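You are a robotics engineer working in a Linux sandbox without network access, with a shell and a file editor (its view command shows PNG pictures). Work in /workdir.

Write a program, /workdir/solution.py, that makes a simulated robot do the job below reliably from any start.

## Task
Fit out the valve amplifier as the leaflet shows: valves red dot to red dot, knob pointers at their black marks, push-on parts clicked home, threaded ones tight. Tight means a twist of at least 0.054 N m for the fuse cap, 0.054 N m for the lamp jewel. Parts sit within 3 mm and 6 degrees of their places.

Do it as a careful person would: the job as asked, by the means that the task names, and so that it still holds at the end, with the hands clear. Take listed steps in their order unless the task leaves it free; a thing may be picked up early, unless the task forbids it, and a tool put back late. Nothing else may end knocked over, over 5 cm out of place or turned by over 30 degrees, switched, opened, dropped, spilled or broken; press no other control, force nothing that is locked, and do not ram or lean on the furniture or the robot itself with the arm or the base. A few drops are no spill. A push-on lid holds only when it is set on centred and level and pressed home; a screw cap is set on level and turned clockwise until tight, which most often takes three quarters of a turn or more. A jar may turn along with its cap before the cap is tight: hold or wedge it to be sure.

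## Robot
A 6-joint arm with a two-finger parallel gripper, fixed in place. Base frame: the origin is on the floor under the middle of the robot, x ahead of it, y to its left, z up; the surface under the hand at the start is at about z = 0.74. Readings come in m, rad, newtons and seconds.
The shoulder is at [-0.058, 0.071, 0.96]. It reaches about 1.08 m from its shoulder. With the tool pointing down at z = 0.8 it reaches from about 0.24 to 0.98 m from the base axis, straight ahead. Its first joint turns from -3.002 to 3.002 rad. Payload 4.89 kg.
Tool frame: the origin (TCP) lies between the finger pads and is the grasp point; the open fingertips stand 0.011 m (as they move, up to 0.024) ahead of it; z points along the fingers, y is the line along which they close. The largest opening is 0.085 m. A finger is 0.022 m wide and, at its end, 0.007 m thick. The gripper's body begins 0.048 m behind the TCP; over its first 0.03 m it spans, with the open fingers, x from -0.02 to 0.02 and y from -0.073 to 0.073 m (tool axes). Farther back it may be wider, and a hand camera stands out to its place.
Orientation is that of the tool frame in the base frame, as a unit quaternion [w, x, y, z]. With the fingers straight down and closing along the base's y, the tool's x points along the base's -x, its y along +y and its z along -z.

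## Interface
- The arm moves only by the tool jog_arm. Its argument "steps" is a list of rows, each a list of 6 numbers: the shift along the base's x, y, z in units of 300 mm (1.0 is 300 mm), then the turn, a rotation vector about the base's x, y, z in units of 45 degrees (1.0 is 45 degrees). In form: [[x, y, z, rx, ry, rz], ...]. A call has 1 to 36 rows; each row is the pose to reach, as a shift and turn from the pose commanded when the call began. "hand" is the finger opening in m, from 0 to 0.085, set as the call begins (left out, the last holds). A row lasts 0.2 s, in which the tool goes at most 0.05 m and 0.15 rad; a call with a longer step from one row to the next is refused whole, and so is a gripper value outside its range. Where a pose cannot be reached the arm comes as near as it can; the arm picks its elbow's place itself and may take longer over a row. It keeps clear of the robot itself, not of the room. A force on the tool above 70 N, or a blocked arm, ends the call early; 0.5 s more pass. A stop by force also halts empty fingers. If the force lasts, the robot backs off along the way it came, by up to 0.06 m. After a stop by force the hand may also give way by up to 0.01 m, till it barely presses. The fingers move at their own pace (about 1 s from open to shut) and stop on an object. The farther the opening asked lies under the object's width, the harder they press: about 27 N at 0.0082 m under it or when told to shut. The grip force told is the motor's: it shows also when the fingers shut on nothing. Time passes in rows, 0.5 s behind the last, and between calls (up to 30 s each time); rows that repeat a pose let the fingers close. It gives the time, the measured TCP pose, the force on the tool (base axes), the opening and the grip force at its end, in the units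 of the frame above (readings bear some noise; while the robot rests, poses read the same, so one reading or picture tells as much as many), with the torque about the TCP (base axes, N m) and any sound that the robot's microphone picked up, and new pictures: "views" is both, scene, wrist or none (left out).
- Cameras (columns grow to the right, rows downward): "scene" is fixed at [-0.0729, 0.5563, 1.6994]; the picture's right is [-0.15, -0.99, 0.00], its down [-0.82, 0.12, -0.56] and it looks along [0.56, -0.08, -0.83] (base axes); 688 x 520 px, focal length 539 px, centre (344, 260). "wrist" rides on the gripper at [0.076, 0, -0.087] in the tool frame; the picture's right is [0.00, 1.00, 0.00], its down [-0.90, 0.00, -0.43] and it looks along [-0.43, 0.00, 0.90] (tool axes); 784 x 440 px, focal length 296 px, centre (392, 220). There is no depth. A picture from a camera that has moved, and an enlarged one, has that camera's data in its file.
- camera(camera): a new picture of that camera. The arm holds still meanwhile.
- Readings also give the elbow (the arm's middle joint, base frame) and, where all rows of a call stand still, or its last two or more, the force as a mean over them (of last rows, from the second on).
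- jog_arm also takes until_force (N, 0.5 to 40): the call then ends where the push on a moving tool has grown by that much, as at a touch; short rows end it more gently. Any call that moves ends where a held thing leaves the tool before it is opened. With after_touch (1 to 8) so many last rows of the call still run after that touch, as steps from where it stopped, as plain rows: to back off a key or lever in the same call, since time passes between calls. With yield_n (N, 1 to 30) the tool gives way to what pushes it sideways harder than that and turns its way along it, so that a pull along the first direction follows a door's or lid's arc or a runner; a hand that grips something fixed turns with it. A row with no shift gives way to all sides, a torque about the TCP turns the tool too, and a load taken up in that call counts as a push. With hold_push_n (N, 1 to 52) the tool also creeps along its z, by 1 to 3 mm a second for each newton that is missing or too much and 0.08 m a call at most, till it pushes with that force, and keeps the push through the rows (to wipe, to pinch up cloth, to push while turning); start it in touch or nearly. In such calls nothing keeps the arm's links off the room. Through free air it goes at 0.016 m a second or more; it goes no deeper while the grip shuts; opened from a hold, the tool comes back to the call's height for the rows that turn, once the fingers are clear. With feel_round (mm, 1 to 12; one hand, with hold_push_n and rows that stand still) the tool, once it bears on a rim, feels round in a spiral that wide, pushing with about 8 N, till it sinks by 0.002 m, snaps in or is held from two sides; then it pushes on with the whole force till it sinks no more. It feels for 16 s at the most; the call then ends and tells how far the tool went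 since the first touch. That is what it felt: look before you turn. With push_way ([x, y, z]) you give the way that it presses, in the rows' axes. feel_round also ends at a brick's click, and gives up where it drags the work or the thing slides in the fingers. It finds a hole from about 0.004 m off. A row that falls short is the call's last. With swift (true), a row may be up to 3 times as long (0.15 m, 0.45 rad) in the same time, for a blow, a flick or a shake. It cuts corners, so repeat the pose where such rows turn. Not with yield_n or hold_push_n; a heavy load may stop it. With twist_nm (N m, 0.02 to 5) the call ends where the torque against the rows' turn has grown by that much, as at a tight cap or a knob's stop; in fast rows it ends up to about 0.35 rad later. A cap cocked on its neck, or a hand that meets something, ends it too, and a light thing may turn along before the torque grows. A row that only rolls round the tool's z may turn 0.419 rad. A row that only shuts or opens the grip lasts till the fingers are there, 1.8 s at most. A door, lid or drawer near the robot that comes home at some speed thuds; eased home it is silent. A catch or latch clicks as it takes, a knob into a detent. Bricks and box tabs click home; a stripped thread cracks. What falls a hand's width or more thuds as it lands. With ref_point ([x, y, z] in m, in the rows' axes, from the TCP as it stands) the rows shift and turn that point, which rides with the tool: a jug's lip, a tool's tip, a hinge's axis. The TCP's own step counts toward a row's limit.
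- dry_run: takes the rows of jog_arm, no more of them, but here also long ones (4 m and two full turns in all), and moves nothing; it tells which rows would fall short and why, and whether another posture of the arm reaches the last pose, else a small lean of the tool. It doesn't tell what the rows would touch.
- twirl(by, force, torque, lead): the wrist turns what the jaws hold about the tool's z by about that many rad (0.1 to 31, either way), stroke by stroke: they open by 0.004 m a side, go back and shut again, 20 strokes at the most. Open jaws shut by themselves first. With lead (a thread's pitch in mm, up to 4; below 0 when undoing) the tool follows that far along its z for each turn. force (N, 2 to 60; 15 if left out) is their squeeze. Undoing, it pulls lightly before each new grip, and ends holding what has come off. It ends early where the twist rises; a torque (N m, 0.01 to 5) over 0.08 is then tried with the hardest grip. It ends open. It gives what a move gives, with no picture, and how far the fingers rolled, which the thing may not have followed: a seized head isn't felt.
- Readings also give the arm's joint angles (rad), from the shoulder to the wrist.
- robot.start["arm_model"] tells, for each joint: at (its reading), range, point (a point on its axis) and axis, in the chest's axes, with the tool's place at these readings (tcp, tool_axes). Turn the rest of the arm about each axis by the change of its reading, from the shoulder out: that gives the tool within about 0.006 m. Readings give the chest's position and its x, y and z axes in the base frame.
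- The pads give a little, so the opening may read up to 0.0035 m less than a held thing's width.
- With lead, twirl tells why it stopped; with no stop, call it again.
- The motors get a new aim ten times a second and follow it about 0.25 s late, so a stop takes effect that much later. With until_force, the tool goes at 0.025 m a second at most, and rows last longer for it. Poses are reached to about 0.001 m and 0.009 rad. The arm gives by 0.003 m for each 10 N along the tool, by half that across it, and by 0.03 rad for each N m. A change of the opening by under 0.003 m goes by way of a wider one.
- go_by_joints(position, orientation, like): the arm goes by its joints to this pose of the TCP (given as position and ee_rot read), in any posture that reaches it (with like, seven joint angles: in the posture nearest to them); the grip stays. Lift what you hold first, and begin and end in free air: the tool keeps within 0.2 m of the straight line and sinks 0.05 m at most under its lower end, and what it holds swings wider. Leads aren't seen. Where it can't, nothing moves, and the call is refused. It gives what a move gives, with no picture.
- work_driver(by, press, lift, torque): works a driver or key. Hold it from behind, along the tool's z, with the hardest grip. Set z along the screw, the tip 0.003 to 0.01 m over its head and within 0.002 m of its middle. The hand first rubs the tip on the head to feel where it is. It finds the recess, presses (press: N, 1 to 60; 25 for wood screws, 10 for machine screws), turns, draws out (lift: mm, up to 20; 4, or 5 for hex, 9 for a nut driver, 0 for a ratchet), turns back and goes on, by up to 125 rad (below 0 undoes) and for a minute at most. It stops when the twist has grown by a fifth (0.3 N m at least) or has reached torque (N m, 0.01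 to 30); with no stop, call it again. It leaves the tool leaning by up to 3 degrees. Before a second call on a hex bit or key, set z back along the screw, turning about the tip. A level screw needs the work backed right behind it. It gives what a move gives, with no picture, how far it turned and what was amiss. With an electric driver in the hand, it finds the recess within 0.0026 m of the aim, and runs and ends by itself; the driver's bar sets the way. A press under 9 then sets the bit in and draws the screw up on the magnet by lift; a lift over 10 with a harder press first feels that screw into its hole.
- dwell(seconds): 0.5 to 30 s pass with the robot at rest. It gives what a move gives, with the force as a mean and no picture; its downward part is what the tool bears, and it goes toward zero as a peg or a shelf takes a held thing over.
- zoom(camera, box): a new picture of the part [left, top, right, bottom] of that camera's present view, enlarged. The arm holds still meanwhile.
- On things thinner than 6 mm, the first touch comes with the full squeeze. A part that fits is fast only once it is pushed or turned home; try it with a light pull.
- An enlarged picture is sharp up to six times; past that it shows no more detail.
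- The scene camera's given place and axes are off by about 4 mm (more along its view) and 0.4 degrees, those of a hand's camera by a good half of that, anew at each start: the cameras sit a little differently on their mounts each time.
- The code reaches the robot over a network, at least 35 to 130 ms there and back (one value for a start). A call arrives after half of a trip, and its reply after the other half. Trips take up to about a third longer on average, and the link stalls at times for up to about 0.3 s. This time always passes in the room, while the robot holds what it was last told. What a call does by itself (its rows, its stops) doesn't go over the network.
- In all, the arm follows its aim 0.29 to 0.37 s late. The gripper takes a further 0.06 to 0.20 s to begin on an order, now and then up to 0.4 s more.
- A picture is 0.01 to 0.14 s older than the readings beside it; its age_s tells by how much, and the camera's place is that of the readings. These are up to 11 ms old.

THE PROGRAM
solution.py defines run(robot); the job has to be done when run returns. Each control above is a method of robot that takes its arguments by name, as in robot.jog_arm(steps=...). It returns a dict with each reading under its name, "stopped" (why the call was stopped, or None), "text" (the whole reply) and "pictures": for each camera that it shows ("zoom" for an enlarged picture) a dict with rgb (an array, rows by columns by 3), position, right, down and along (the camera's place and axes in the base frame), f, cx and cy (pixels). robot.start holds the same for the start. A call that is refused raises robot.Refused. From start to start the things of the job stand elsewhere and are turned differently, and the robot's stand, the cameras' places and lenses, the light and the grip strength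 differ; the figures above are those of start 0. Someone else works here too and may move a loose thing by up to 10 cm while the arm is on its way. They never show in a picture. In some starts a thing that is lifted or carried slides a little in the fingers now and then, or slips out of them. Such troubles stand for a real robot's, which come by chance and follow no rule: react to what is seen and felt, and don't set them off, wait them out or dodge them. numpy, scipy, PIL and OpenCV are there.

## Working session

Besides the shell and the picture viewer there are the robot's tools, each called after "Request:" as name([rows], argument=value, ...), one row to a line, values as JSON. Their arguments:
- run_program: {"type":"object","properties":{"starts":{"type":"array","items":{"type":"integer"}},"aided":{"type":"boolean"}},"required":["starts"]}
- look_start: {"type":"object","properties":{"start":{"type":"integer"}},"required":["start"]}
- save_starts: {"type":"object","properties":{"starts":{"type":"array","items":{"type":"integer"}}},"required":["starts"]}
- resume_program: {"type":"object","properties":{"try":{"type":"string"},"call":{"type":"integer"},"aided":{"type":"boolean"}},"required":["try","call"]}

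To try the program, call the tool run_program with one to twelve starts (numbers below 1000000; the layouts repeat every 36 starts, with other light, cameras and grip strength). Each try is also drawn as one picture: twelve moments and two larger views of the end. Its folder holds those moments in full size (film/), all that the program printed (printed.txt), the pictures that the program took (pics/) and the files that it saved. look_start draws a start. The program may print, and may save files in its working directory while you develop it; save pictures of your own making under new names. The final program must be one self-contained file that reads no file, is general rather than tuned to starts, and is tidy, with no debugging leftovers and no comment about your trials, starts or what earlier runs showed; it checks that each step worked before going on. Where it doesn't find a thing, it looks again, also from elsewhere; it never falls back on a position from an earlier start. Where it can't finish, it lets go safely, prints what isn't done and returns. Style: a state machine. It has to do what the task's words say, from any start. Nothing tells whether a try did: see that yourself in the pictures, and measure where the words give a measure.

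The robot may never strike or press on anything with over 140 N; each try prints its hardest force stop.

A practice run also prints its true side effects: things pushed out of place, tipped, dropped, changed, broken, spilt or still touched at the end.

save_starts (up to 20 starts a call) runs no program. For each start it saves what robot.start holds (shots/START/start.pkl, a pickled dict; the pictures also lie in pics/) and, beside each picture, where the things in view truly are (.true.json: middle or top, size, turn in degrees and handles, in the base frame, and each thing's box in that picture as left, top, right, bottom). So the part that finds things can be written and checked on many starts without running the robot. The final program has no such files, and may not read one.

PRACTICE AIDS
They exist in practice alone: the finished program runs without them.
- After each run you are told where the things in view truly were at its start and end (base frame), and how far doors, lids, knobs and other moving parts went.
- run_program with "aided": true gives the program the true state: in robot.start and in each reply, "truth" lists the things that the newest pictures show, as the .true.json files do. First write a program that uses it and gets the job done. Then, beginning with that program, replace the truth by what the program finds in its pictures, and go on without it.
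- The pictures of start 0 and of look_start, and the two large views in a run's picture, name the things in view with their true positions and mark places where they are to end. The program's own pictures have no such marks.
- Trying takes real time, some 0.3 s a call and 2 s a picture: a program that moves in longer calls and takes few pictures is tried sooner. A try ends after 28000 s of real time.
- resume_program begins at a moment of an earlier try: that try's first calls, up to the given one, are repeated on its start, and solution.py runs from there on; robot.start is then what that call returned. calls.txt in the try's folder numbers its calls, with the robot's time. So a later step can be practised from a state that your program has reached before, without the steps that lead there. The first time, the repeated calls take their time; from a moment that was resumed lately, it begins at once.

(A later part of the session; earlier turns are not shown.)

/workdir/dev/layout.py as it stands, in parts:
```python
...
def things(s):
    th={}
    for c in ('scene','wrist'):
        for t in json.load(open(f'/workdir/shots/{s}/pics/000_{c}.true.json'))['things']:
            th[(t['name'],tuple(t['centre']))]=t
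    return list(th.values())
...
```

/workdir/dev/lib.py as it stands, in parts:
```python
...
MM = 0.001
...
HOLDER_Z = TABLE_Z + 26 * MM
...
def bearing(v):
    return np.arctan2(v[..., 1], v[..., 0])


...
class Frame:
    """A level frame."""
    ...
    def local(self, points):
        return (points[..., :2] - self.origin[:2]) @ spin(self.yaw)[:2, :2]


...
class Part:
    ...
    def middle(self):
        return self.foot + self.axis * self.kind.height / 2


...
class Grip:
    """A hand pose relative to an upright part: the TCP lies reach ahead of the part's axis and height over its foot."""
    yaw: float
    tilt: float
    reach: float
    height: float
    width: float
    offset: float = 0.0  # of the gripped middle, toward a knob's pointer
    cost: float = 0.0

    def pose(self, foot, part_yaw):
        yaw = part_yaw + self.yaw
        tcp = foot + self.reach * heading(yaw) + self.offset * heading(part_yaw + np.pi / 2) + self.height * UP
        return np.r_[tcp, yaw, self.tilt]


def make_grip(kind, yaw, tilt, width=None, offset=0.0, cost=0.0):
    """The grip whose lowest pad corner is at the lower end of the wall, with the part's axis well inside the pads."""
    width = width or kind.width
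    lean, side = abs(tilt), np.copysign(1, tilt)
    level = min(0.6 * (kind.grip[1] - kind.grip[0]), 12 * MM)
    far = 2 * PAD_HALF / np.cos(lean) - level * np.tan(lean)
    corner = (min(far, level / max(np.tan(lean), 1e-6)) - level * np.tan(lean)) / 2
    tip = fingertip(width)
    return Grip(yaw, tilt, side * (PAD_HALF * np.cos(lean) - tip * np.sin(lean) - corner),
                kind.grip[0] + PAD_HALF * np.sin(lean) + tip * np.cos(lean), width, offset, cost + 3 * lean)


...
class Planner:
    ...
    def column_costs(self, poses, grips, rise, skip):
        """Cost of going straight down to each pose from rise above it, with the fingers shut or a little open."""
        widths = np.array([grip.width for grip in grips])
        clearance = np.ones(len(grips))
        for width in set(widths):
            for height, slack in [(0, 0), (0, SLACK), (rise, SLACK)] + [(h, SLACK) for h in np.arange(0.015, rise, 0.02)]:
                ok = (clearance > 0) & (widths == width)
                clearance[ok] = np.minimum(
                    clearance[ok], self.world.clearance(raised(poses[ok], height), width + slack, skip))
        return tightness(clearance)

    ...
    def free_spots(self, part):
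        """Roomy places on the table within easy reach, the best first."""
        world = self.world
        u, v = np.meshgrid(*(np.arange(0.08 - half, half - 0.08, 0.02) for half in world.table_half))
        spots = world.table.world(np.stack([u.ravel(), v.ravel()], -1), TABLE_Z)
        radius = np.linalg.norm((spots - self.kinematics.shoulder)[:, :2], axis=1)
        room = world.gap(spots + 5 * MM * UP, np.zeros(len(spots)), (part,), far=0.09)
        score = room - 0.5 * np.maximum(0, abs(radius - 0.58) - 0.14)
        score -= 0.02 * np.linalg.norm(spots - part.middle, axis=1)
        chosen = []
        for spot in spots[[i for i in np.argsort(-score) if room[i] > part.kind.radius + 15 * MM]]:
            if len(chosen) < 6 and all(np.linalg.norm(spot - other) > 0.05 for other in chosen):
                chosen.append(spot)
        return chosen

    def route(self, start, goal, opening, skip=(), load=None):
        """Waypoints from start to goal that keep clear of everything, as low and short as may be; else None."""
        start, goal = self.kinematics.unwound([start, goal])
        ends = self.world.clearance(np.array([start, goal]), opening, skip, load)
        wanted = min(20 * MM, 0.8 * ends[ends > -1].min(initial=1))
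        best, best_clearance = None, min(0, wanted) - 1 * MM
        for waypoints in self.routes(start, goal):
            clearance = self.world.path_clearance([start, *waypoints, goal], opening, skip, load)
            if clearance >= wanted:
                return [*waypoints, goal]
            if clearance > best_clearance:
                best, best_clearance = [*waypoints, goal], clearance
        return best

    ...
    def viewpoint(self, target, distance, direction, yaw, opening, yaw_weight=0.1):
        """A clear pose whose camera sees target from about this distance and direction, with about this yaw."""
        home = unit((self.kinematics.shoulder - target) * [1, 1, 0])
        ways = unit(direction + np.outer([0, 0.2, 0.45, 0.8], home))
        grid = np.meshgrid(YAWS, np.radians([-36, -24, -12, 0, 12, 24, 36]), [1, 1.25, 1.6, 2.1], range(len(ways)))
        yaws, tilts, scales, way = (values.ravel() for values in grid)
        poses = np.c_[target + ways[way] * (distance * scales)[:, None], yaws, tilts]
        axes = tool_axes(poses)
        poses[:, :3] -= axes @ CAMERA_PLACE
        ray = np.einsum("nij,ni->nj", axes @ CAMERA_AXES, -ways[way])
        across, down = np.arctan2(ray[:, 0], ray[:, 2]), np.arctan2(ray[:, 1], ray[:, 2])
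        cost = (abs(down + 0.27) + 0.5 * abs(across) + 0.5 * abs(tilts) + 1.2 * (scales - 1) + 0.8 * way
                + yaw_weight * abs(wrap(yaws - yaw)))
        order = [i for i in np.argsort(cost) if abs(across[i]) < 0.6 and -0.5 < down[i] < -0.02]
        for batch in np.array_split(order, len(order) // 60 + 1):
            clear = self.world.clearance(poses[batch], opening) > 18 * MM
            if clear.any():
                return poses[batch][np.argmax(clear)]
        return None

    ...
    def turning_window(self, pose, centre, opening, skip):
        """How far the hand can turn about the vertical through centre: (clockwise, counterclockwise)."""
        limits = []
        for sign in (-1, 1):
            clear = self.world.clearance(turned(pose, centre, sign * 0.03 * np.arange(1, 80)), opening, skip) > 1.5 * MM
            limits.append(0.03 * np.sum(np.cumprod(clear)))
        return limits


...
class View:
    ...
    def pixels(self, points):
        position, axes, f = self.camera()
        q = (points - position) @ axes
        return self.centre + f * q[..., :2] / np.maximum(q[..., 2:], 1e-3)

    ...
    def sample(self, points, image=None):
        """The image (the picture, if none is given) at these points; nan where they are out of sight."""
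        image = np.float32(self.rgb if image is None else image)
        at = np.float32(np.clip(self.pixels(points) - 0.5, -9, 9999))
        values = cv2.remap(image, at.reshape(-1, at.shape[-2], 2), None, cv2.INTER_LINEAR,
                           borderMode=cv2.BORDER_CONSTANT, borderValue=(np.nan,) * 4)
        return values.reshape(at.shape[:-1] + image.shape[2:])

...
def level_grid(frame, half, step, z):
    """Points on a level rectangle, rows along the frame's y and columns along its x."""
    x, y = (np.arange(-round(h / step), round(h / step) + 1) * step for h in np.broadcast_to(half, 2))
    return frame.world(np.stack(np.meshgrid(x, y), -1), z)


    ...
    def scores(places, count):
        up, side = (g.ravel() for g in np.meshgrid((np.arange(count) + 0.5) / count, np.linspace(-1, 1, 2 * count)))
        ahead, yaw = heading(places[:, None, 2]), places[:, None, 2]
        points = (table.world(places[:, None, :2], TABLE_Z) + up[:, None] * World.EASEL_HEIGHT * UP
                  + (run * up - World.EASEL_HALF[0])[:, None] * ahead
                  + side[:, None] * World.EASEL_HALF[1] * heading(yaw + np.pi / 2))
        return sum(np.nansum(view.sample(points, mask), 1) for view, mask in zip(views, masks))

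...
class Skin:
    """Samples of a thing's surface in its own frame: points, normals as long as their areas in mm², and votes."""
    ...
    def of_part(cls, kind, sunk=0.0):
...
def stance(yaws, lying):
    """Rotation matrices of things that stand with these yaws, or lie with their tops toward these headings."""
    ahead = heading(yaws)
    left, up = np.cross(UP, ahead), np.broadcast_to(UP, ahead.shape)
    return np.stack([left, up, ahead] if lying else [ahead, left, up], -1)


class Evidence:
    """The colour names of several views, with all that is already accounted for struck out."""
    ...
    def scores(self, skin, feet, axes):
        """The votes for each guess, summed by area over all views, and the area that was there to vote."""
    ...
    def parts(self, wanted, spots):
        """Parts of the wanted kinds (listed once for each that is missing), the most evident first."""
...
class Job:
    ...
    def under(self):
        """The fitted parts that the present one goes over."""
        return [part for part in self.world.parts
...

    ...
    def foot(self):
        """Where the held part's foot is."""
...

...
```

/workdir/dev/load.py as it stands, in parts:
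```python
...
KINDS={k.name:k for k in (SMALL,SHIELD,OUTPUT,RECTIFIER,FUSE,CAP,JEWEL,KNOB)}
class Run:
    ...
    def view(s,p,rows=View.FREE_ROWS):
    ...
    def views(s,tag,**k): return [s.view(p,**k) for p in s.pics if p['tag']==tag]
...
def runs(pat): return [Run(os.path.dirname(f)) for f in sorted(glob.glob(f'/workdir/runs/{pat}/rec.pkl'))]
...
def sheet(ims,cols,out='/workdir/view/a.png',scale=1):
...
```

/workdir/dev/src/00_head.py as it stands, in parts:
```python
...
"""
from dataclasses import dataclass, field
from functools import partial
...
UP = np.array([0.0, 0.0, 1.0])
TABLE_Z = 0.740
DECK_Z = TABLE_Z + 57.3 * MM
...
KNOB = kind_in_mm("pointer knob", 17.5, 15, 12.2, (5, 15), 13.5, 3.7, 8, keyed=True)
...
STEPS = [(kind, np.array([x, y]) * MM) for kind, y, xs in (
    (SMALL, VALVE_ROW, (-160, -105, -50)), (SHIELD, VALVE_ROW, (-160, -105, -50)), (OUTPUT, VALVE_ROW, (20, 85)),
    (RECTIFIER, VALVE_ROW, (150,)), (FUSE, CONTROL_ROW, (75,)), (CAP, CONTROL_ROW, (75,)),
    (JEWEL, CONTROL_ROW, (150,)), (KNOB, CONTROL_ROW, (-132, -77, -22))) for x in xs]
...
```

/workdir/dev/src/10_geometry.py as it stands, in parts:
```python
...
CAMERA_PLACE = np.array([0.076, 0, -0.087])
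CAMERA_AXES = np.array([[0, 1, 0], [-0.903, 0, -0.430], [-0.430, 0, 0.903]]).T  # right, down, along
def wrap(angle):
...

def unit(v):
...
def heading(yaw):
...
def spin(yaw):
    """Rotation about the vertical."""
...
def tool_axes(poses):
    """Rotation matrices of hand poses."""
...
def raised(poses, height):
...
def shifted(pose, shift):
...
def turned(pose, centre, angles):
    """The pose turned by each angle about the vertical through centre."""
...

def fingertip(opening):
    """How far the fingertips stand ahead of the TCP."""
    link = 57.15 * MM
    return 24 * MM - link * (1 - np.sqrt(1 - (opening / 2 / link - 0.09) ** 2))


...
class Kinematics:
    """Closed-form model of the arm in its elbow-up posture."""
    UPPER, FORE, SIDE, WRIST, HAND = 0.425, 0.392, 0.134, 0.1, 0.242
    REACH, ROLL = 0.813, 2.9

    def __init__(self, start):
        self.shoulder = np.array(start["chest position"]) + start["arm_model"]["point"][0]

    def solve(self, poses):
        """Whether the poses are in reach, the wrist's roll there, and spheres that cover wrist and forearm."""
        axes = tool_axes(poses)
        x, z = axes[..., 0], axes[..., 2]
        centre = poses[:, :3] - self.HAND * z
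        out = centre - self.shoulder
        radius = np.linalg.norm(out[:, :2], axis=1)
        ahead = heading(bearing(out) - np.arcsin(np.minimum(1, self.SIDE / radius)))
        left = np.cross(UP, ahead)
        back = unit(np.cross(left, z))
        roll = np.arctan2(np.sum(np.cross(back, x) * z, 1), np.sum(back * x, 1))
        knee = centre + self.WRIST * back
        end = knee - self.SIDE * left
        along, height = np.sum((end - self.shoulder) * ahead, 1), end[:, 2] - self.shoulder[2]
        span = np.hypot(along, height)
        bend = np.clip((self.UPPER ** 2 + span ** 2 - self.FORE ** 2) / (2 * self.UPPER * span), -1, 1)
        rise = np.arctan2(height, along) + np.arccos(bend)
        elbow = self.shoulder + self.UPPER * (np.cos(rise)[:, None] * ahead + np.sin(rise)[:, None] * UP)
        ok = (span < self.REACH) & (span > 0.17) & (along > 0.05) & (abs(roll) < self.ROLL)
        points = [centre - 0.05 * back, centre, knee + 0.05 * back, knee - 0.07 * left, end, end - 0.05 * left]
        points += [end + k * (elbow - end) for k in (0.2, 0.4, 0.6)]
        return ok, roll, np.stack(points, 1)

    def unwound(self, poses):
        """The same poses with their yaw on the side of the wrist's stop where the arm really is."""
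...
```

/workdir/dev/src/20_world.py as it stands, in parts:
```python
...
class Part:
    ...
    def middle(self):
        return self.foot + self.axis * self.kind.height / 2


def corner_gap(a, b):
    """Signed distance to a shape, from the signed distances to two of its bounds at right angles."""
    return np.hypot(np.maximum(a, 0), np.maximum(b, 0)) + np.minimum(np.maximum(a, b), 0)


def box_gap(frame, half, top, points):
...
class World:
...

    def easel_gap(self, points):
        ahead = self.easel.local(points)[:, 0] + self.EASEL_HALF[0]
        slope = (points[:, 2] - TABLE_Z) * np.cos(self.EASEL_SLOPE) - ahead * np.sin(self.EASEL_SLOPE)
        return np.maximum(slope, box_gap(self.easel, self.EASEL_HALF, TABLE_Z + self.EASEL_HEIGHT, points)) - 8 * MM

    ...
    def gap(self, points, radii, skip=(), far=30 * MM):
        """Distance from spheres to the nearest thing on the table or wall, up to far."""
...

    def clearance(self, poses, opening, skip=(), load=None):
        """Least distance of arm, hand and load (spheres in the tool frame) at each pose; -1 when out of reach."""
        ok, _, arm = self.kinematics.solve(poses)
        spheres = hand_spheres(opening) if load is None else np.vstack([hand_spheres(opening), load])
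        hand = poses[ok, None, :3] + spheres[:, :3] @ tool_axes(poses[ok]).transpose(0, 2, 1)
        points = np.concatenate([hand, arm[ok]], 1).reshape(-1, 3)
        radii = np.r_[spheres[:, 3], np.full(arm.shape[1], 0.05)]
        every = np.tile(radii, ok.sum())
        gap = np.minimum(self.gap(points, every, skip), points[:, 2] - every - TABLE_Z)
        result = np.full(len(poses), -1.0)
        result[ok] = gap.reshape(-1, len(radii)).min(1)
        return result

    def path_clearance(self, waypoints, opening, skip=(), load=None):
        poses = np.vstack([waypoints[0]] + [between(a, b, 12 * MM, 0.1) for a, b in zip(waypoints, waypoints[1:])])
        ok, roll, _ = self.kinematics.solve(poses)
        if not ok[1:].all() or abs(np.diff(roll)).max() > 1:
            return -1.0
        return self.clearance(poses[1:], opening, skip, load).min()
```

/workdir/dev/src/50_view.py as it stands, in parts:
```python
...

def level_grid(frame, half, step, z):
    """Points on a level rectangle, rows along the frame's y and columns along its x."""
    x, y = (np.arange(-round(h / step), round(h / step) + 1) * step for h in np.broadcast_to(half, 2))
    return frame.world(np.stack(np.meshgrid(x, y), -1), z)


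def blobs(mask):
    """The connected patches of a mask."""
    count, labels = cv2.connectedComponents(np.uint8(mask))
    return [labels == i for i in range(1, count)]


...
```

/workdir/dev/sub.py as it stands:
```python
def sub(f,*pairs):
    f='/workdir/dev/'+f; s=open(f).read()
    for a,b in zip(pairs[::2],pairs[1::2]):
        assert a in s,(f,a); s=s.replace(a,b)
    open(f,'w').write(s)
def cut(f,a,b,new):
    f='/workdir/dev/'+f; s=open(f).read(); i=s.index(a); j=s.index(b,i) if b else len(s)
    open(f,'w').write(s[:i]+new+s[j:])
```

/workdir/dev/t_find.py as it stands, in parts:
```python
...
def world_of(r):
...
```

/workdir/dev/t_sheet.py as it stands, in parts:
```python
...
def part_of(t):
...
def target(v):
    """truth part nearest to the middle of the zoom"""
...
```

View /workdir/view/a.png

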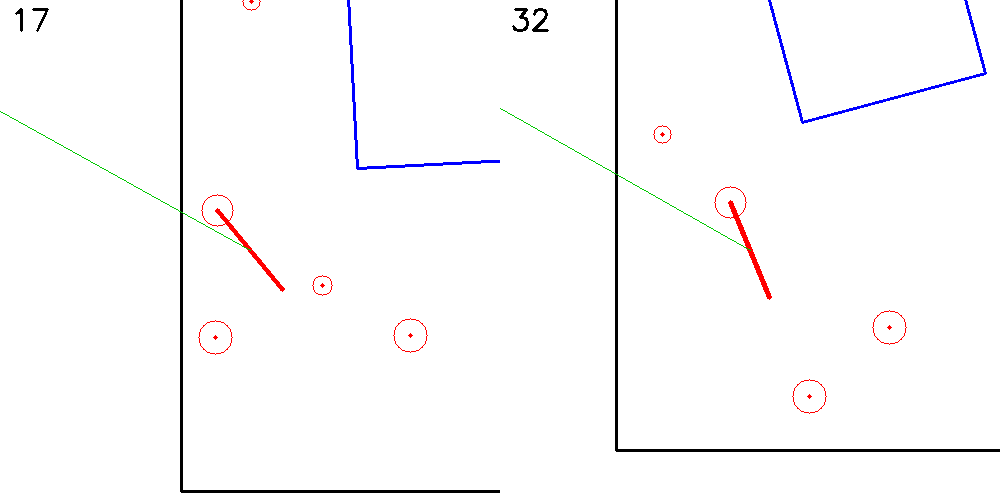

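```bash
cd /workdir/dev; cat > t_ly2.py <<'EOF'
from t_sheet import *
ims=[]
for r in runs('01[234]*'):
    for v in r.views('lying'):
        c=[part_of(t) for t in v.rec['truth'] if t['name'] in KINDS and t['tilt']>20]
        if not c: continue
        p=min(c,key=lambda p:np.linalg.norm(v.pixels(p.middle)-np.array(v.rgb.shape[1::-1])/2))
        g=level_grid(Frame(p.middle,bearing(p.axis)),(0.065,0.03),0.3*MM,p.middle[2])
        ims.append(v.sample(g)); print(r.path[-3:],p.kind.name,p.middle)
sheet(ims,3)
EOF
python3 t_ly2.py
```

```text
109 rectifier valve [ 0.331 -0.495  0.756]
115 small valve [0.741 0.227 0.75 ]
121 rectifier valve [0.451 0.533 0.756]
121 rectifier valve [0.451 0.533 0.756]
121 rectifier valve [0.451 0.533 0.756]
123 rectifier valve [ 0.437 -0.668  0.756]
125 rectifier valve [ 0.66  -0.333  0.756]
140 rectifier valve [ 0.628 -0.322  0.756]
140 rectifier valve [ 0.628 -0.322  0.756]
140 rectifier valve [ 0.628 -0.322  0.756]
142 rectifier valve [ 0.588 -0.262  0.756]
```

View /workdir/view/a.png

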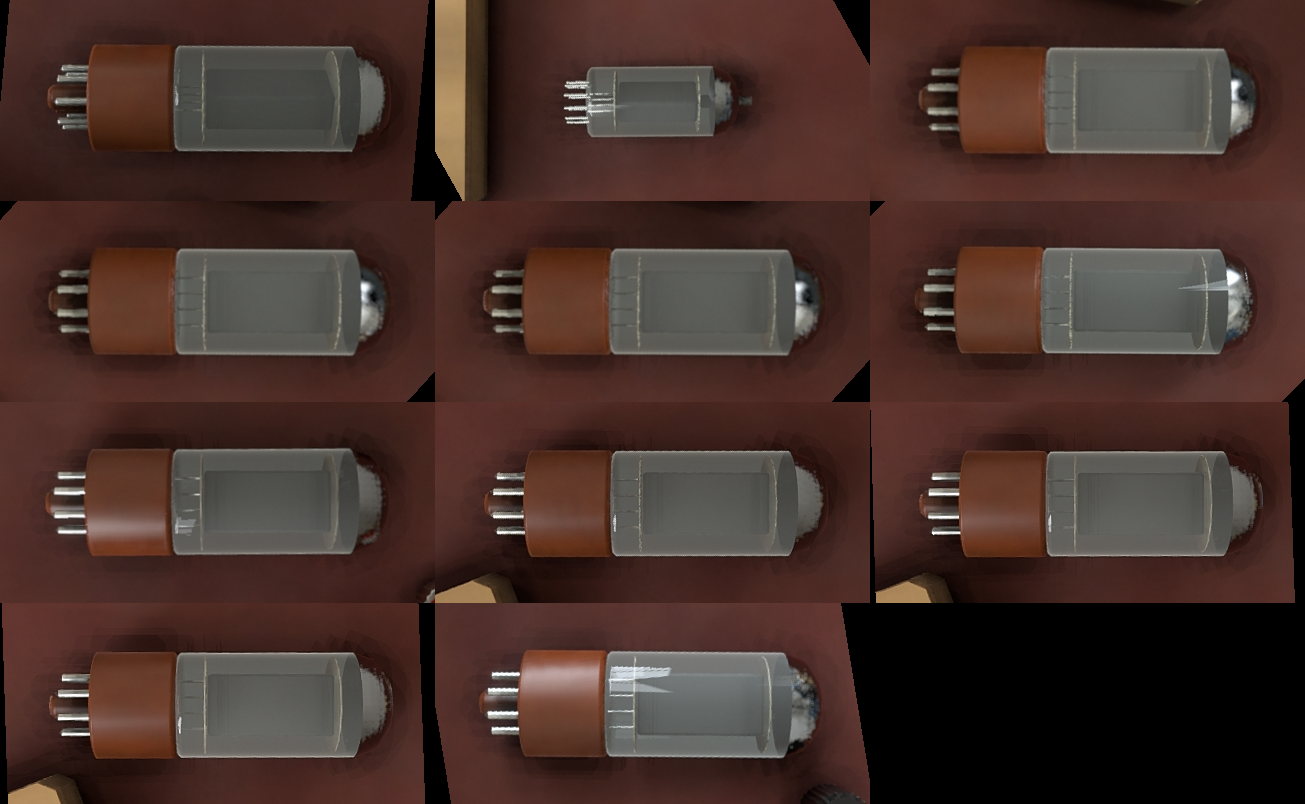

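```bash
cd /workdir/dev; cat > t_hover.py <<'EOF'
from t_find import *
import collections
res=collections.defaultdict(list); ims=[]
for r in runs('014*'):
    w=world_of(r); last=None
    w.holders=[Frame(np.array(t['centre']),np.radians(t['yaw']+90)) for t in r.things() if t['name']=='valve holder']
    for p in r.pics:
        if p['tag'] in('close',): last=target(r.view(p)) or last
        if p['tag']=='before' and last:
            v=r.view(p,rows=440); q=last
            c=[part_of(t) for t in p['truth'] if t['name']==q.kind.name]
            gone=not c or min(np.linalg.norm(x.middle-q.middle) for x in c)>0.004
            ev=Evidence([v],w); sunk=max(0,HOLDER_Z-q.foot[2]) if any(np.all(abs(h.local(q.foot))<w.HOLDER_HALF) for h in w.holders) else 0
            skin=Skin.of_part(q.kind,sunk)
            yaw=np.array([bearing(q.axis) if not q.upright else 0.])
            t,a=ev.scores(skin,q.foot[None],stance(yaw,not q.upright))
            res[q.kind.name].append(f"{t[0]/max(a[0],1):.2f}"+('!!' if gone else ''))
            if (gone or t[0]<0.35*a[0]) and len(ims)<20: ims.append(cv2.resize(v.rgb,(260,260)))
for k,x in res.items(): print(k,' '.join(sorted(x,key=lambda s:float(s.strip('!')))))
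sheet(ims,5)
EOF
python3 t_hover.py
```

```text
small valve 0.58 0.69 0.69 0.69 0.70 0.71 0.71 0.71 0.72 0.73 0.73 0.74 0.74 0.75 0.75 0.75 0.75 0.76 0.77 0.77 0.80 0.80 0.81 0.83 0.83 0.84 0.85 0.85 0.85 0.85 0.86 0.87 0.88 0.88 0.89 0.92
valve shield 0.60 0.62 0.63 0.69 0.72 0.74 0.74 0.74 0.74 0.74 0.75 0.77 0.79 0.79 0.80 0.85 0.85 0.85 0.85 0.85 0.85 0.89 0.90 0.90 0.90 0.93 0.93 0.93 0.93 0.95 0.95 1.00 1.00
output valve 0.54 0.57 0.58 0.62 0.63 0.65 0.65 0.65 0.70 0.70 0.70 0.72 0.73 0.75 0.77 0.78 0.80 0.85 0.86 0.94
rectifier valve 0.75 0.76 0.76 0.82 0.93 1.01 1.06 1.07 1.08 1.12 1.30 1.35 1.36
glass fuse -0.14 0.18 0.20 0.25 0.25 0.25 0.26 0.32 0.33 0.35
fuse cap -1.00!! -1.00!! 0.63 0.63 0.72 0.75 0.81 1.00 1.00 1.00 1.00
lamp jewel 1.05 1.12 1.29 1.41 1.78 1.90 2.08 2.29 2.39
pointer knob 0.00 0.79 0.86 0.86 0.87 0.87 0.88 0.90 0.91 0.93 0.94 0.95 0.95 0.95 0.95 0.95 0.95 0.95 0.96 0.96 0.96 0.97 0.97 0.97 0.97 0.97 0.97 0.97 0.97 0.97 0.98 0.99 0.99 0.99
```

View /workdir/view/a.png

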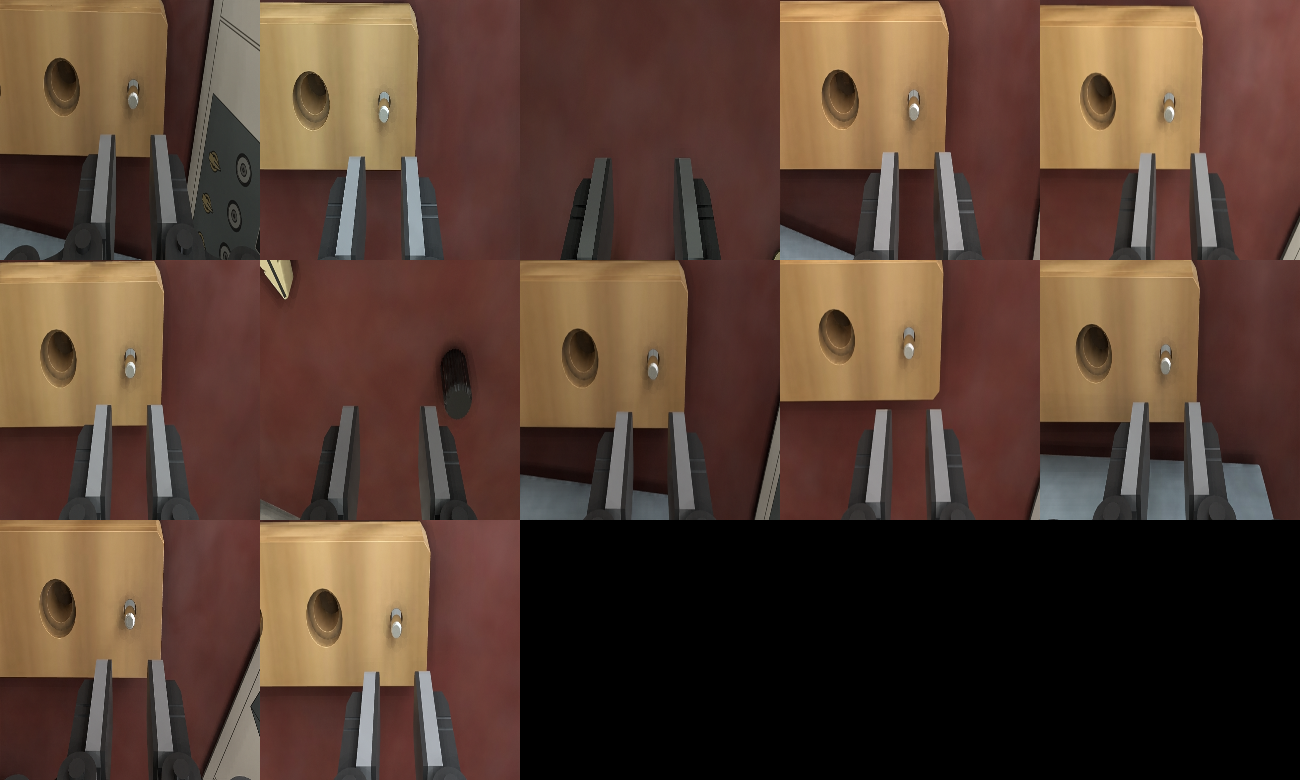

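```bash
cd /workdir; python3 - <<'EOF'
import glob,re
for f in sorted(glob.glob('runs/014*/log.txt')):
    out='';
    for l in open(f):
        w=l.split()
        if l.startswith('plan enter') : tilt=w[3][:4]
        if l.startswith('window'): out+=f'\n{f[14:17]} tilt {tilt} win {w[1]},{w[2]}:'
        if l.startswith('  stroke') and 'True' in l: out+=f' tot {float(w[1]):.1f} T'
        if l.startswith('  torque'): out+=f' {float(w[1]):.2f}'
        if l.startswith('  undo'): out+=f' u{-float(w[1]):.2f}'
        if l.startswith('FITTED') and ('cap' in l or 'jewel' in l): out+=' '+l.split('[')[1].strip()
        if 'crack' in l: out+=' CRACK'
    print(out,end='')
EOF
echo; grep -h -E "heard" runs/014*/log.txt | sed 's/.*heard: //; s/ |.*//' | sort | uniq -c; grep -h -E "^   call" runs/014*/log.txt | grep -v -E "snap$" | sed -E 's/^ +call [0-9]+ t [0-9.]+ //; s/[-0-9.]+/N/g' | sort | uniq -c | sort -rn | cut -c1-250 | head -30
```

```text
109 tilt 8.0 win 0.87,1.56: tot 18.9 T 0.03 0.12 0.22 0.13 0.05 u0.10 u0.09 u0.09 u0.11 u0.10 u0.06 -0.4, -0.8, -3.0] 60 0
109 tilt 8.0 win 1.71,0.66: tot 18.7 T 0.03 0.22 0.21 0.16 0.17 u0.11 u0.12 u0.11 u0.08 u0.09 u0.07 -0.6, -0.7, -2.3] 120 0
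112 tilt -8.0 win 1.38,1.05: tot 18.7 T -0.02 0.16 0.16 0.12 0.09 u0.09 u0.09 u0.07 u0.07 u0.04 u0.06 -0.3, 0.1, -3.0] 110 0
112 tilt -8.0 win 1.71,0.66: tot 18.6 T 0.10 0.28 0.19 0.14 0.10 u0.11 u0.10 u0.13 u0.07 u0.05 u0.05 -0.2, -0.0, -2.3] -60 0
117 tilt -16. win 1.59,1.23: tot 20.4 T 0.27 0.24 0.13 0.16 0.24 u0.06 u0.03 u0.07 u0.04 u-0.04 u0.01 -0.6, 0.3, -3.0] 126 0
117 tilt -8.0 win 0.69,1.68: tot 18.6 T 0.09 0.26 0.19 0.08 0.20 u0.08 u0.14 u0.07 u0.12 u0.07 u0.10 0.1, 0.8, -2.3] 166 0
121 tilt 8.0 win 1.38,1.05: tot 18.9 T 0.29 0.33 0.23 0.18 0.18 u0.09 u-0.05 u0.11 u-0.01 u0.08 u0.10 0.4, -0.0, -3.0] 114 0
121 tilt 0.0 win 2.37,2.37: tot 18.7 T 0.14 0.19 0.27 0.32 0.29 u-0.03 u0.00 u0.05 u0.01 u0.01 u0.04 0.9, -0.1, -2.3] 160 0
123 tilt 32.0 win 1.14,1.38: tot 18.8 T 0.12 0.16 0.09 0.13 0.10 u0.06 u0.10 u0.09 u0.04 u0.07 u0.04 -0.1, -0.1, -3.0] -17 0
123 tilt 8.0 win 0.84,1.53: tot 18.7 T 0.05 0.17 0.19 0.23 0.13 u0.09 u0.09 u0.07 u0.08 u0.09 u0.05 -0.4, -0.5, -2.3] 64 0
125 tilt 8.0 win 0.87,1.56: tot 18.8 T 0.06 0.11 0.17 0.19 0.17 u0.08 u0.09 u0.04 u0.04 u-0.01 u0.07 -0.2, 0.1, -3.0] 59 0
125 tilt 8.0 win 0.69,1.71: tot 18.7 T 0.00 0.23 0.14 0.28 0.32 u0.10 u0.10 u0.09 u0.09 u0.10 u0.05 -0.1, 0.0, -2.3] 60 0
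130 tilt 8.0 win 0.57,0.6: tot 18.9 T 0.16 0.21 0.18 0.08 0.24 u0.07 u0.12 u0.06 u0.04 u0.08 u-0.01 0.3, 0.4, -3.0] -81 0
130 tilt 40.0 win 0.12,0.21: tot 18.6 T 0.13 0.28 0.36 0.31 0.20 u0.13 u0.10 u0.13 u0.04 u0.04 u0.05 0.3, -0.1, -2.3] -2 0
138 tilt 8.0 win 1.23,1.23: tot 18.8 T 0.08 0.09 0.17 0.20 0.11 u-0.02 u0.07 u0.06 u0.06 u0.07 u0.01 0.2, -0.3, -3.0] 80 0
138 tilt 8.0 win 1.2,1.2: tot 18.8 T 0.09 0.10 0.16 0.16 0.08 u0.03 u-0.01 u0.07 u0.08 u0.09 u0.08 0.1, -0.4, -2.3] 90 0
140 tilt 8.0 win 0.87,1.59: tot 19.6 T 0.09 0.06 0.13 0.20 0.16 u0.01 u0.06 u0.05 u0.09 u0.04 u0.06 -0.1, 0.7, -3.0] 11 0
140 tilt 0.0 win 2.16,2.37: tot 18.7 T 0.12 0.23 0.16 0.12 0.13 u0.11 u0.13 u0.08 u0.11 u0.11 u0.13 -0.4, 0.2, -2.3] 10 0
    113 snap
    204 resurvey out of reach, approached as far as the arm can: row N (row N: joint N at its end (N is at the shoulder); short by N m and N rad)
    162 press stopped in row N: the force on the tool changed by as much as was asked
     71 trouble out of reach, approached as far as the arm can: row N (row N: joint N at its end (N is at the shoulder); short by N m and N rad)
     52 press heard: snap | stopped in row N: the force on the tool changed by as much as was asked
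     18 tighten stopped in row N: the torque grew by the amount asked; the commanded pose is now the measured one
     12 set_down stopped in row N: the force on the tool changed by as much as was asked
      9 verify out of reach, approached as far as the arm can: row N (row N: joint N at its end (N is at the shoulder); short by N m and N rad)
      4 enter the tool went since the first touch: [N, N, N] | stopped in row N: it sank and bears again, or is held from two sides; the commanded pose is now the measured one
      2 enter the tool went since the first touch: [N, N, N] | heard: snap | stopped in row N: it sank and bears again, or is held from two sides; the commanded pose is now the measured one
      1 enter the tool went since the first touch: [N, N, N]
      1 before stopped in row N: the force on the tool changed by as much as was asked
```

```bash
cd /workdir; cp -r dev/src dev/src_ctx3; cat > dev/src/30_plan.py <<'EOF'


# ---------------------------------------------------------------------------------------------------------------------
# Planning: grips, viewpoints and routes.

PAD_HALF = 11 * MM
SLACK = 10 * MM  # how much wider than a part the fingers open
STROKE_SLACK = 6 * MM  # the same between the strokes that turn a thread
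TILTS = np.radians([0, 8, -8, 16, -16, 24, -24, 32, -32, 40, -40, 48, -48])
YAWS = np.radians(np.arange(0, 360, 10))


@dataclass
class Grip:
    """A hand pose relative to an upright part: the TCP lies reach ahead of the part's axis and height over its foot."""
    yaw: float
    tilt: float
    reach: float
    height: float
    width: float
    offset: float = 0.0  # of the gripped middle, toward a knob's pointer
    cost: float = 0.0

    def pose(self, part):
        yaw = part.yaw + self.yaw
        tcp = part.foot + self.reach * heading(yaw) + self.offset * heading(part.yaw + np.pi / 2) + self.height * UP
        return np.r_[tcp, yaw, self.tilt]


@dataclass
class Transfer:
    """One move of a part: the hand's poses where it grips and where it lets go, and the part as it is left."""
    pick: np.ndarray
    place: np.ndarray
    width: float
    result: Part
    cost: float = 0.0

    def ending_at(self, spot, angle):
        """The same transfer, leaving the part turned by angle with its middle over this spot of the table."""
        part = self.result
        shift = np.r_[(spot - part.middle)[:2], TABLE_Z + (0 if part.upright else part.kind.radius) - part.foot[2]]
        foot = part.middle + spin(angle) @ (part.foot - part.middle) + shift
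        return replace(self, place=shifted(turned(self.place, part.middle, [angle])[0], shift),
                       result=Part(part.kind, foot, spin(angle) @ part.axis, part.yaw + angle))


def make_grip(kind, yaw, tilt, width=None, offset=0.0, cost=0.0):
    """The grip whose lowest pad corner is at the lower end of the wall, with the part's axis well inside the pads."""
    width = width or kind.width
    lean, side = abs(tilt), np.copysign(1, tilt)
    level = min(0.6 * (kind.grip[1] - kind.grip[0]), 12 * MM)
    far = 2 * PAD_HALF / np.cos(lean) - level * np.tan(lean)
    corner = (min(far, level / max(np.tan(lean), 1e-6)) - level * np.tan(lean)) / 2
    tip = fingertip(width)
    return Grip(yaw, tilt, side * (PAD_HALF * np.cos(lean) - tip * np.sin(lean) - corner),
                kind.grip[0] + PAD_HALF * np.sin(lean) + tip * np.cos(lean), width, offset, cost + 3 * lean)


def grips_for(kind):
    if kind is not KNOB:
        return [make_grip(kind, yaw, tilt) for tilt in TILTS for yaw in YAWS]
    across = [make_grip(kind, yaw, tilt) for tilt in TILTS for yaw in (0.5 * np.pi, 1.5 * np.pi)]
    return across + [make_grip(kind, yaw, tilt, 30 * MM, 2.4 * MM, 3) for tilt in TILTS for yaw in (0, np.pi)]


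def upright_transfers(part):
    """Ways to hold an upright part, each leaving it as it stands."""
    return [Transfer(grip.pose(part), grip.pose(part), grip.width, part, grip.cost) for grip in grips_for(part.kind)]


def lying_transfers(part, stand_up):
    """Ways to hold a part that lies.  To stand it up, the hand leans toward its top and makes a quarter turn."""
    kind, tip = part.kind, fingertip(part.kind.width)
    standing, transfers = Part(kind, part.foot, yaw=bearing(part.axis)), []
    for tilt in np.radians([45, 55, 35, 62, 28] if stand_up else [0, 20, -20]):
        lift = max(1.2 * MM, kind.radius - 13 * MM) + PAD_HALF * abs(np.sin(tilt)) + tip * np.cos(tilt) - kind.radius
        for along in (0.2, 0.4, 0.6):
            height = kind.grip[0] + along * (kind.grip[1] - kind.grip[0]) + tip * np.sin(tilt)
            for side in (-1, 1):
                pick = np.r_[part.foot + height * part.axis + lift * UP, bearing(-side * part.axis), side * tilt]
                if stand_up:
                    place = Grip(0, side * (tilt - np.pi / 2), side * lift, height, kind.width).pose(standing)
                    cost = 3 * abs(tilt - np.pi / 4) + abs(along - 0.4)
                    transfers.append(Transfer(pick, place, kind.width, standing, cost))
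                else:
                    transfers.append(Transfer(pick, pick, kind.width, part, 3 * abs(tilt) + along))
    return transfers


def rise_for(part):
    """How far the hand must rise before it may move sideways, with this part or after leaving it."""
    kind = part.kind
    if not part.upright:
        return 50 * MM
    return max(kind.height - kind.grip[0], kind.rim - kind.seat if part.fitted else HOLDER_Z - part.foot[2]) + 25 * MM


class Planner:
    def __init__(self, world):
        self.world, self.kinematics = world, world.kinematics

    def column_costs(self, poses, widths, rise, skip):
        """Cost of going straight down to each pose from rise above it, with the fingers shut or a little open."""
        poses, widths, clearance = np.array(poses), np.broadcast_to(widths, len(poses)), np.ones(len(poses))
        for width in set(widths):
            for height, slack in [(0, 0), (rise, SLACK)] + [(h, SLACK) for h in np.arange(0, rise, 0.017)]:
                ok = (clearance > 0) & (widths == width)
                clearance[ok] = np.minimum(
                    clearance[ok], self.world.clearance(raised(poses[ok], height), width + slack, skip))
        return np.where(clearance > 0.7 * MM, 4 * MM / (np.maximum(clearance, 0) + 1 * MM), np.inf)

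    def pick_costs(self, part, transfers, skip):
        costs = self.column_costs([t.pick for t in transfers], [t.width for t in transfers], rise_for(part), skip)
        return costs + [transfer.cost for transfer in transfers]

    def next_transfer(self, part, fitted):
        """The transfer that fits a part, else one that brings it nearer to that; None if there is no room for any."""
        def can_be_fitted(moved):
            return self.direct(moved, fitted, (part,))

        def can_be_stood_up(moved):
            return self.pick_costs(moved, lying_transfers(moved, True), (part,)).min() < 3

        if part.upright:
            return can_be_fitted(part) or self.staging(part, upright_transfers(part), can_be_fitted)
        return (self.staging(part, lying_transfers(part, True))
                or self.staging(part, lying_transfers(part, False), can_be_stood_up))

    def direct(self, part, fitted, skip):
        """The best transfer of an upright part straight to its seat, or None."""
        here, there = upright_transfers(part), upright_transfers(fitted)
        pick, skip = self.pick_costs(part, here, skip), (*skip, *self.world.under(fitted))
        place = self.pick_costs(fitted, there, skip)
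        if part.kind.threaded:
            place += 6 / (0.2 + self.turning_room(there, skip))
        if part.kind.keyed:
            first = second = np.argmin(pick + place)
        else:
            by_tilt = pick.reshape(len(TILTS), -1), place.reshape(len(TILTS), -1)
            row = np.argmin(by_tilt[0].min(1) + by_tilt[1].min(1))
            first, second = (row * len(YAWS) + np.argmin(costs[row]) for costs in by_tilt)
        if not np.isfinite(pick[first] + place[second]):
            return None
        return replace(there[second], pick=here[first].pick)

    def turning_room(self, transfers, skip):
        """For each tilt and yaw, the angle (up to a quarter turn each way) through which the hand can turn there."""
        poses = np.array([transfer.place for transfer in transfers])
        free = self.world.clearance(poses, transfers[0].width + STROKE_SLACK, skip).reshape(len(TILTS), -1) > 1.5 * MM
        steps = sum(np.cumprod([np.roll(free, sign * k, 1) for k in range(10)], 0).sum(0) for sign in (-1, 1))
        return np.maximum(steps - 2, 0).ravel() * YAWS[1]

    def turning_window(self, pose, centre, opening, skip):
        """How far the hand can turn about the vertical through centre: (clockwise, counterclockwise)."""
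        limits = []
        for sign in (-1, 1):
            clear = self.world.clearance(turned(pose, centre, sign * 0.03 * np.arange(1, 80)), opening, skip) > 1.5 * MM
            limits.append(0.03 * np.sum(np.cumprod(clear)))
        return limits

    def free_spots(self, part):
        """Roomy places on the table within easy reach, the best first."""
        world = self.world
        spots = level_grid(world.table, world.table_half - 0.08, 0.02, TABLE_Z).reshape(-1, 3)
        radius = np.linalg.norm((spots - self.kinematics.shoulder)[:, :2], axis=1)
        room = world.gap(spots + 5 * MM * UP, np.zeros(len(spots)), (part,), far=0.09)
        score = room - 0.5 * np.maximum(0, abs(radius - 0.58) - 0.14)
        score -= 0.02 * np.linalg.norm(spots - part.middle, axis=1)
        order, chosen = np.argsort(-score), []
        for spot in spots[order[room[order] > part.kind.radius + 15 * MM]]:
            if len(chosen) < 6 and all(np.linalg.norm(spot - other) > 0.05 for other in chosen):
                chosen.append(spot)
        return chosen

    def staging(self, part, transfers, useful=lambda moved: True):
        """The best of these transfers, made to end at a free spot where the part is left in a useful way; or None."""
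        costs = self.pick_costs(part, transfers, (part,))
        for index in np.argsort(costs)[:min(4, np.isfinite(costs).sum())]:
            transfer = self.set_aside(part, transfers[index], useful)
            if transfer:
                return transfer
        return None

    def set_aside(self, part, transfer, useful=lambda moved: True):
        for spot in self.free_spots(part):
            options = [transfer.ending_at(spot, angle) for angle in YAWS[::2]]
            poses = np.array([option.place for option in options])
            costs = self.column_costs(poses, transfer.width, rise_for(options[0].result), (part,))
            costs += 0.2 * abs(self.kinematics.solve(poses)[1])
            for index in np.argsort(costs)[:np.isfinite(costs).sum()]:
                moved = options[index].result
                if self.world.gap(*np.hsplit(moved.spheres(), [3]), (part,)).min() > 10 * MM and useful(moved):
                    return options[index]
        return None

    def route(self, start, goal, opening, skip=(), load=None):
        """Waypoints from start to goal that keep clear of everything, as low and short as may be; else None."""
        start, goal = self.kinematics.unwound([start, goal])
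        ends = self.world.clearance(np.array([start, goal]), opening, skip, load, leeway=1)
        wanted = min(20 * MM, 0.8 * ends[ends > -1].min(initial=1))
        best, best_clearance = None, min(0, wanted) - 1 * MM
        for waypoints in self.routes(start, goal):
            clearance = self.world.path_clearance([start, *waypoints, goal], opening, skip, load)
            if clearance >= wanted:
                return [*waypoints, goal]
            if clearance > best_clearance:
                best, best_clearance = [*waypoints, goal], clearance
        return best

    def routes(self, start, goal):
        """Lists of waypoints to try: straight, over the top, by way of a roomy hub, and lastly by scattered poses."""
        def at(pose, z, xy=None):
            return np.r_[pose[:2] if xy is None else xy, z, pose[3:]]

        yield []
        heights = max(start[2], goal[2]) + np.array([0, 0.03, 0.06, 0.1, 0.15, 0.22])
        for z in heights:
            yield [at(start, z), at(goal, z)]
        shoulder, middle = self.kinematics.shoulder, (start + goal) / 2
        hubs = [shoulder + radius * heading(bearing(point - shoulder)) for radius in (0.55, 0.42, 0.7)
                for point in (middle[:3], goal[:3], start[:3], self.world.table.origin)]
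        for z in np.r_[heights[1:5], 1.1, 1.2]:
            for hub in hubs:
                for turn in ([middle], [start, goal]):
                    for rise in (1, 0.4, 0):
                        yield [at(start, start[2] + rise * max(0, z - start[2])),
                               *(at(pose, z, hub[:2]) for pose in turn),
                               at(goal, goal[2] + rise * max(0, z - goal[2]))]
        scatter = np.random.default_rng(0)
        for _ in range(400):
            hub = at(middle * (1, 1, 1, 1, 0), scatter.uniform(1, 1.2), hubs[scatter.integers(len(hubs))][:2])
            out, back = (end + (hub - end) * scatter.uniform(0, 1, 5) * scatter.uniform() for end in (start, goal))
            yield [out, hub, back]

    def viewpoint(self, target, distance, direction, yaw, opening, yaw_weight):
        """A clear pose whose camera sees target from about this distance and direction, with about this yaw."""
        home = unit((self.kinematics.shoulder - target) * [1, 1, 0])
        ways = unit(direction + np.outer([0, 0.2, 0.45, 0.8], home))
        grid = np.meshgrid(YAWS, np.radians([-36, -24, -12, 0, 12, 24, 36]), [1, 1.25, 1.6, 2.1], range(len(ways)))
        yaws, tilts, scales, way = (values.ravel() for values in grid)
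        poses = np.c_[target + ways[way] * (distance * scales)[:, None], yaws, tilts]
        axes = tool_axes(poses)
        poses[:, :3] -= axes @ CAMERA_PLACE
        ray = np.einsum("nij,ni->nj", axes @ CAMERA_AXES, -ways[way])
        across, down = np.arctan2(ray[:, 0], ray[:, 2]), np.arctan2(ray[:, 1], ray[:, 2])
        cost = (abs(down + 0.27) + 0.5 * abs(across) + 0.5 * abs(tilts) + 1.2 * (scales - 1) + 0.8 * way
                + yaw_weight * abs(wrap(yaws - yaw)) + np.maximum(abs(self.kinematics.solve(poses)[1]) - 2.6, 0))
        order = [i for i in np.argsort(cost) if abs(across[i]) < 0.6 and -0.5 < down[i] < -0.02]
        for batch in np.array_split(order, len(order) // 60 + 1):
            clear = self.world.clearance(poses[batch], opening) > 18 * MM
            if clear.any():
                return poses[batch][np.argmax(clear)]
        return None
EOF
cd dev; python3 - <<'EOF'
from sub import *
sub('src/00_head.py','from dataclasses import dataclass, field','from dataclasses import dataclass, field, replace')
sub('src/10_geometry.py','''    def solve(self, poses):
        """Whether the poses are in reach, the wrist's roll there, and spheres that cover wrist and forearm."""''',
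'''    def solve(self, poses, leeway=0):
        """Whether the poses are in reach, the wrist's roll there, and spheres that cover wrist and forearm.

        With a leeway of 1 the limits are those for passing through, which are a little wider than those for working.
        """''',
'''        ok = (span < self.REACH) & (span > 0.17) & (along > 0.05) & (abs(roll) < self.ROLL)''',
'''        ok = ((span < self.REACH + 3 * MM * leeway) & (span > 0.17 - 0.02 * leeway) & (along > 0.06 - 0.02 * leeway)
              & (abs(roll) < self.ROLL + 0.06 * leeway))''',
'REACH, ROLL = 0.813, 2.9','REACH, ROLL = 0.813, 2.89',
'''def fingertip(opening):''','''def level_grid(frame, half, step, z):
    """Points on a level rectangle, rows along the frame's y and columns along its x."""
    x, y = (np.arange(-round(h / step), round(h / step) + 1) * step for h in np.broadcast_to(half, 2))
    return frame.world(np.stack(np.meshgrid(x, y), -1), z)


def fingertip(opening):''')
cut('src/50_view.py','def level_grid','def blobs','')
sub('src/20_world.py','''        return self.foot + self.axis * self.kind.height / 2
''','''        return self.foot + self.axis * self.kind.height / 2

    def spheres(self):
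        """Spheres (x, y, z, radius) that fill the part."""
        ends = min(self.kind.radius, self.kind.height / 2)
        heights = np.linspace(ends, self.kind.height - ends, 4)
        return np.c_[self.foot + heights[:, None] * self.axis, np.full(4, self.kind.radius)]
''',
'''    def easel_gap(self, points):''','''    def under(self, part):
        """The fitted parts that this one goes over."""
        return [other for other in self.parts
                if other.fitted and np.linalg.norm((other.foot - part.foot)[:2]) < 10 * MM]

    def easel_gap(self, points):''',
'def clearance(self, poses, opening, skip=(), load=None):','def clearance(self, poses, opening, skip=(), load=None, leeway=0):',
'ok, _, arm = self.kinematics.solve(poses)','ok, _, arm = self.kinematics.solve(poses, leeway)',
'ok, roll, _ = self.kinematics.solve(poses)','ok, roll, _ = self.kinematics.solve(poses, 1)',
'return self.clearance(poses[1:], opening, skip, load).min()','return self.clearance(poses[1:], opening, skip, load, 1).min()')
sub('src/30_plan.py','''                if self.world.gap(*np.hsplit(moved.spheres(), [3]), (part,)).min() > 10 * MM and useful(moved):
''','''                spheres = moved.spheres()
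                if self.world.gap(spheres[:, :3], spheres[:, 3], (part,)).min() > 10 * MM and useful(moved):
''')
EOF
cat > plan_test.py <<'EOF'
from layout import *
import time
def load_of(part,pose):
    s=part.spheres(); return np.c_[(s[:,:3]-pose[:3])@tool_axes(pose),s[:,3]]
for s in map(int,sys.argv[1:]):
    w=world(s); P=Planner(w); out=[]; t0=time.time(); rng=np.random.default_rng(s)
    at=P.viewpoint(w.chassis.origin,0.4,UP,0,0.04,0.1); minc=1
    def go(goal,opening,what,skip=(),load=None):
        global at,minc
        if goal is None: out.append('NOVIEW:'+what); return
        t=time.time(); r=P.route(at,goal,opening,skip,load)
        if r is None: out.append('NOROUTE:'+what)
        else:
            c=w.path_clearance([w.kinematics.unwound(at)[0],*r],opening,skip,load)
            if c<0.003: out.append('tight:%s:%.1f'%(what,c*1000))
        if time.time()-t>2: out.append('slow:%s:%.0f'%(what,time.time()-t))
        at=goal
    def look(target,d,dirn=UP): go(P.viewpoint(target,d,unit(dirn),at[3],0.04,0.1),0.04,'look')
    for kind,xy in STEPS:
        fitted=Part(kind,w.chassis.world(xy,DECK_Z+kind.seat),UP,w.chassis.yaw,True)
        look(w.chassis.world((-0.005,-0.03),DECK_Z),0.3,UP+0.25*heading(w.chassis.yaw-np.pi/2))
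        c=[p for p in w.parts if p.kind is kind and not p.fitted]
        tag=kind.name.split()[0][:2]+kind.name.split()[1][:1]
        if not c: out.append('('+tag+')'); w.parts.append(fitted); continue
        p=min(c,key=lambda part: (not part.upright, np.linalg.norm(part.foot - fitted.foot)))
        for k in range(5):
            look(p.foot+p.axis*kind.height if p.upright else p.middle,0.2)
            t=P.next_transfer(p,fitted)
            if t is None: out.append(tag+':NOPLAN'); w.parts.remove(p); w.parts.append(fitted); break
            # rigid consistency
            a=(p.foot-t.pick[:3])@tool_axes(t.pick); b=(t.result.foot-t.place[:3])@tool_axes(t.place); assert abs(a-b).max()<1e-6,(a,b)
            assert abs(p.axis@tool_axes(t.pick)-t.result.axis@tool_axes(t.place)).max()<1e-6
            go(raised(t.pick,rise_for(p)),t.width+SLACK,'hover'+tag)
            go(raised(t.place,rise_for(t.result)),t.width,'carry'+tag,(p,),load_of(p,t.pick))
            if not t.result.fitted: out.append(tag+(':stage' if p.upright else ':stand' if t.result.upright else ':FLAT'))
            elif t.pick[4] or t.width!=kind.width: out.append(tag+':%d'%round(np.degrees(t.pick[4]))+('L' if t.width!=kind.width else ''))
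            was=p; w.parts.remove(p); p=t.result; w.parts.append(p)
            if p.fitted: break
            if not was.upright: p.yaw=rng.uniform(0,7)
        else: out.append('LOOP')
        if kind.keyed: look(fitted.foot+kind.height*UP,0.2)
    print(s,'%.0fs'%(time.time()-t0),' '.join(out),flush=True)
EOF
cd ..; dev/build.sh; cd dev; (python3 plan_test.py $(seq 0 17) > /tmp/p1.txt 2>&1 &  python3 plan_test.py $(seq 18 35) > /tmp/p2.txt 2>&1; wait); cat /tmp/p1.txt /tmp/p2.txt
```

```text
1551 solution.py
0 8s smv:8 smv:8 vas:8 pok:-8 pok:16 (pok)
1 10s rev:stand (glf) pok:stage pok:-8
2 9s smv:8 smv:8 vas:8 (glf) pok:-32
3 9s rev:stand (glf)
4 10s smv:-8 ouv:16 (glf) fuc:-24 pok:stage
5 11s (glf) pok:stage pok:16
6 10s ouv:8 rev:stand fuc:16 (pok)
7 12s smv:16 smv:stand vas:16 rev:stand (glf) pok:stage slow:carrypok:2 pok:-32
8 8s ouv:-40 (glf) pok:stage pok:8
9 10s ouv:8 (glf) fuc:-16 pok:-24
10 10s rev:stand pok:-16
11 6s rev:stand (glf) pok:-24
12 11s (glf) pok:-16
13 10s smv:8 vas:8 rev:stand (glf) pok:stage slow:carrypok:2 pok:16
14 8s smv:8 vas:8 pok:-8
15 10s smv:-8 vas:8 rev:stand (glf) fuc:16 pok:stage pok:16 pok:stage
16 8s (glf) pok:stage pok:8
17 9s vas:8 rev:stand (glf) pok:stage
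18 8s (glf) (laj) (pok)
19 9s (glf) fuc:24 laj:16 pok:24
20 8s rev:stand (glf) (laj)
21 7s smv:8 smv:-8 (glf) (pok)
22 9s ouv:8 slow:carryrev:2 rev:16 (glf) fuc:8 laj:40 pok:8
23 9s vas:8 (glf)
24 8s ouv:-16 (glf) pok:8
25 9s rev:stand (glf) (laj) pok:stage pok:8 (pok)
26 8s vas:8 ouv:8 (glf) pok:-8 pok:16 tight:hoverpok:2.2 tight:carrypok:2.2 pok:32
27 10s smv:8 ouv:8 (glf) fuc:8 laj:8
28 4s (glf) (fuc) (laj) (pok)
29 6s smv:8 (glf) (fuc) laj:8 pok:8
30 7s (glf) pok:stage
31 6s (glf) fuc:16 (laj)
32 8s vas:8 rev:FLAT tight:hoverrev:3.0 rev:stand (glf) pok:8 pok:stage pok:stage pok:-8
33 8s smv:16 ouv:16 rev:24 (glf) fuc:16 laj:48 pok:stage
34 10s ouv:8 rev:stand rev:24 laj:24
35 7s rev:stand rev:8 (glf) tight:hoverpok:2.3 tight:carrypok:2.3 pok:32
```

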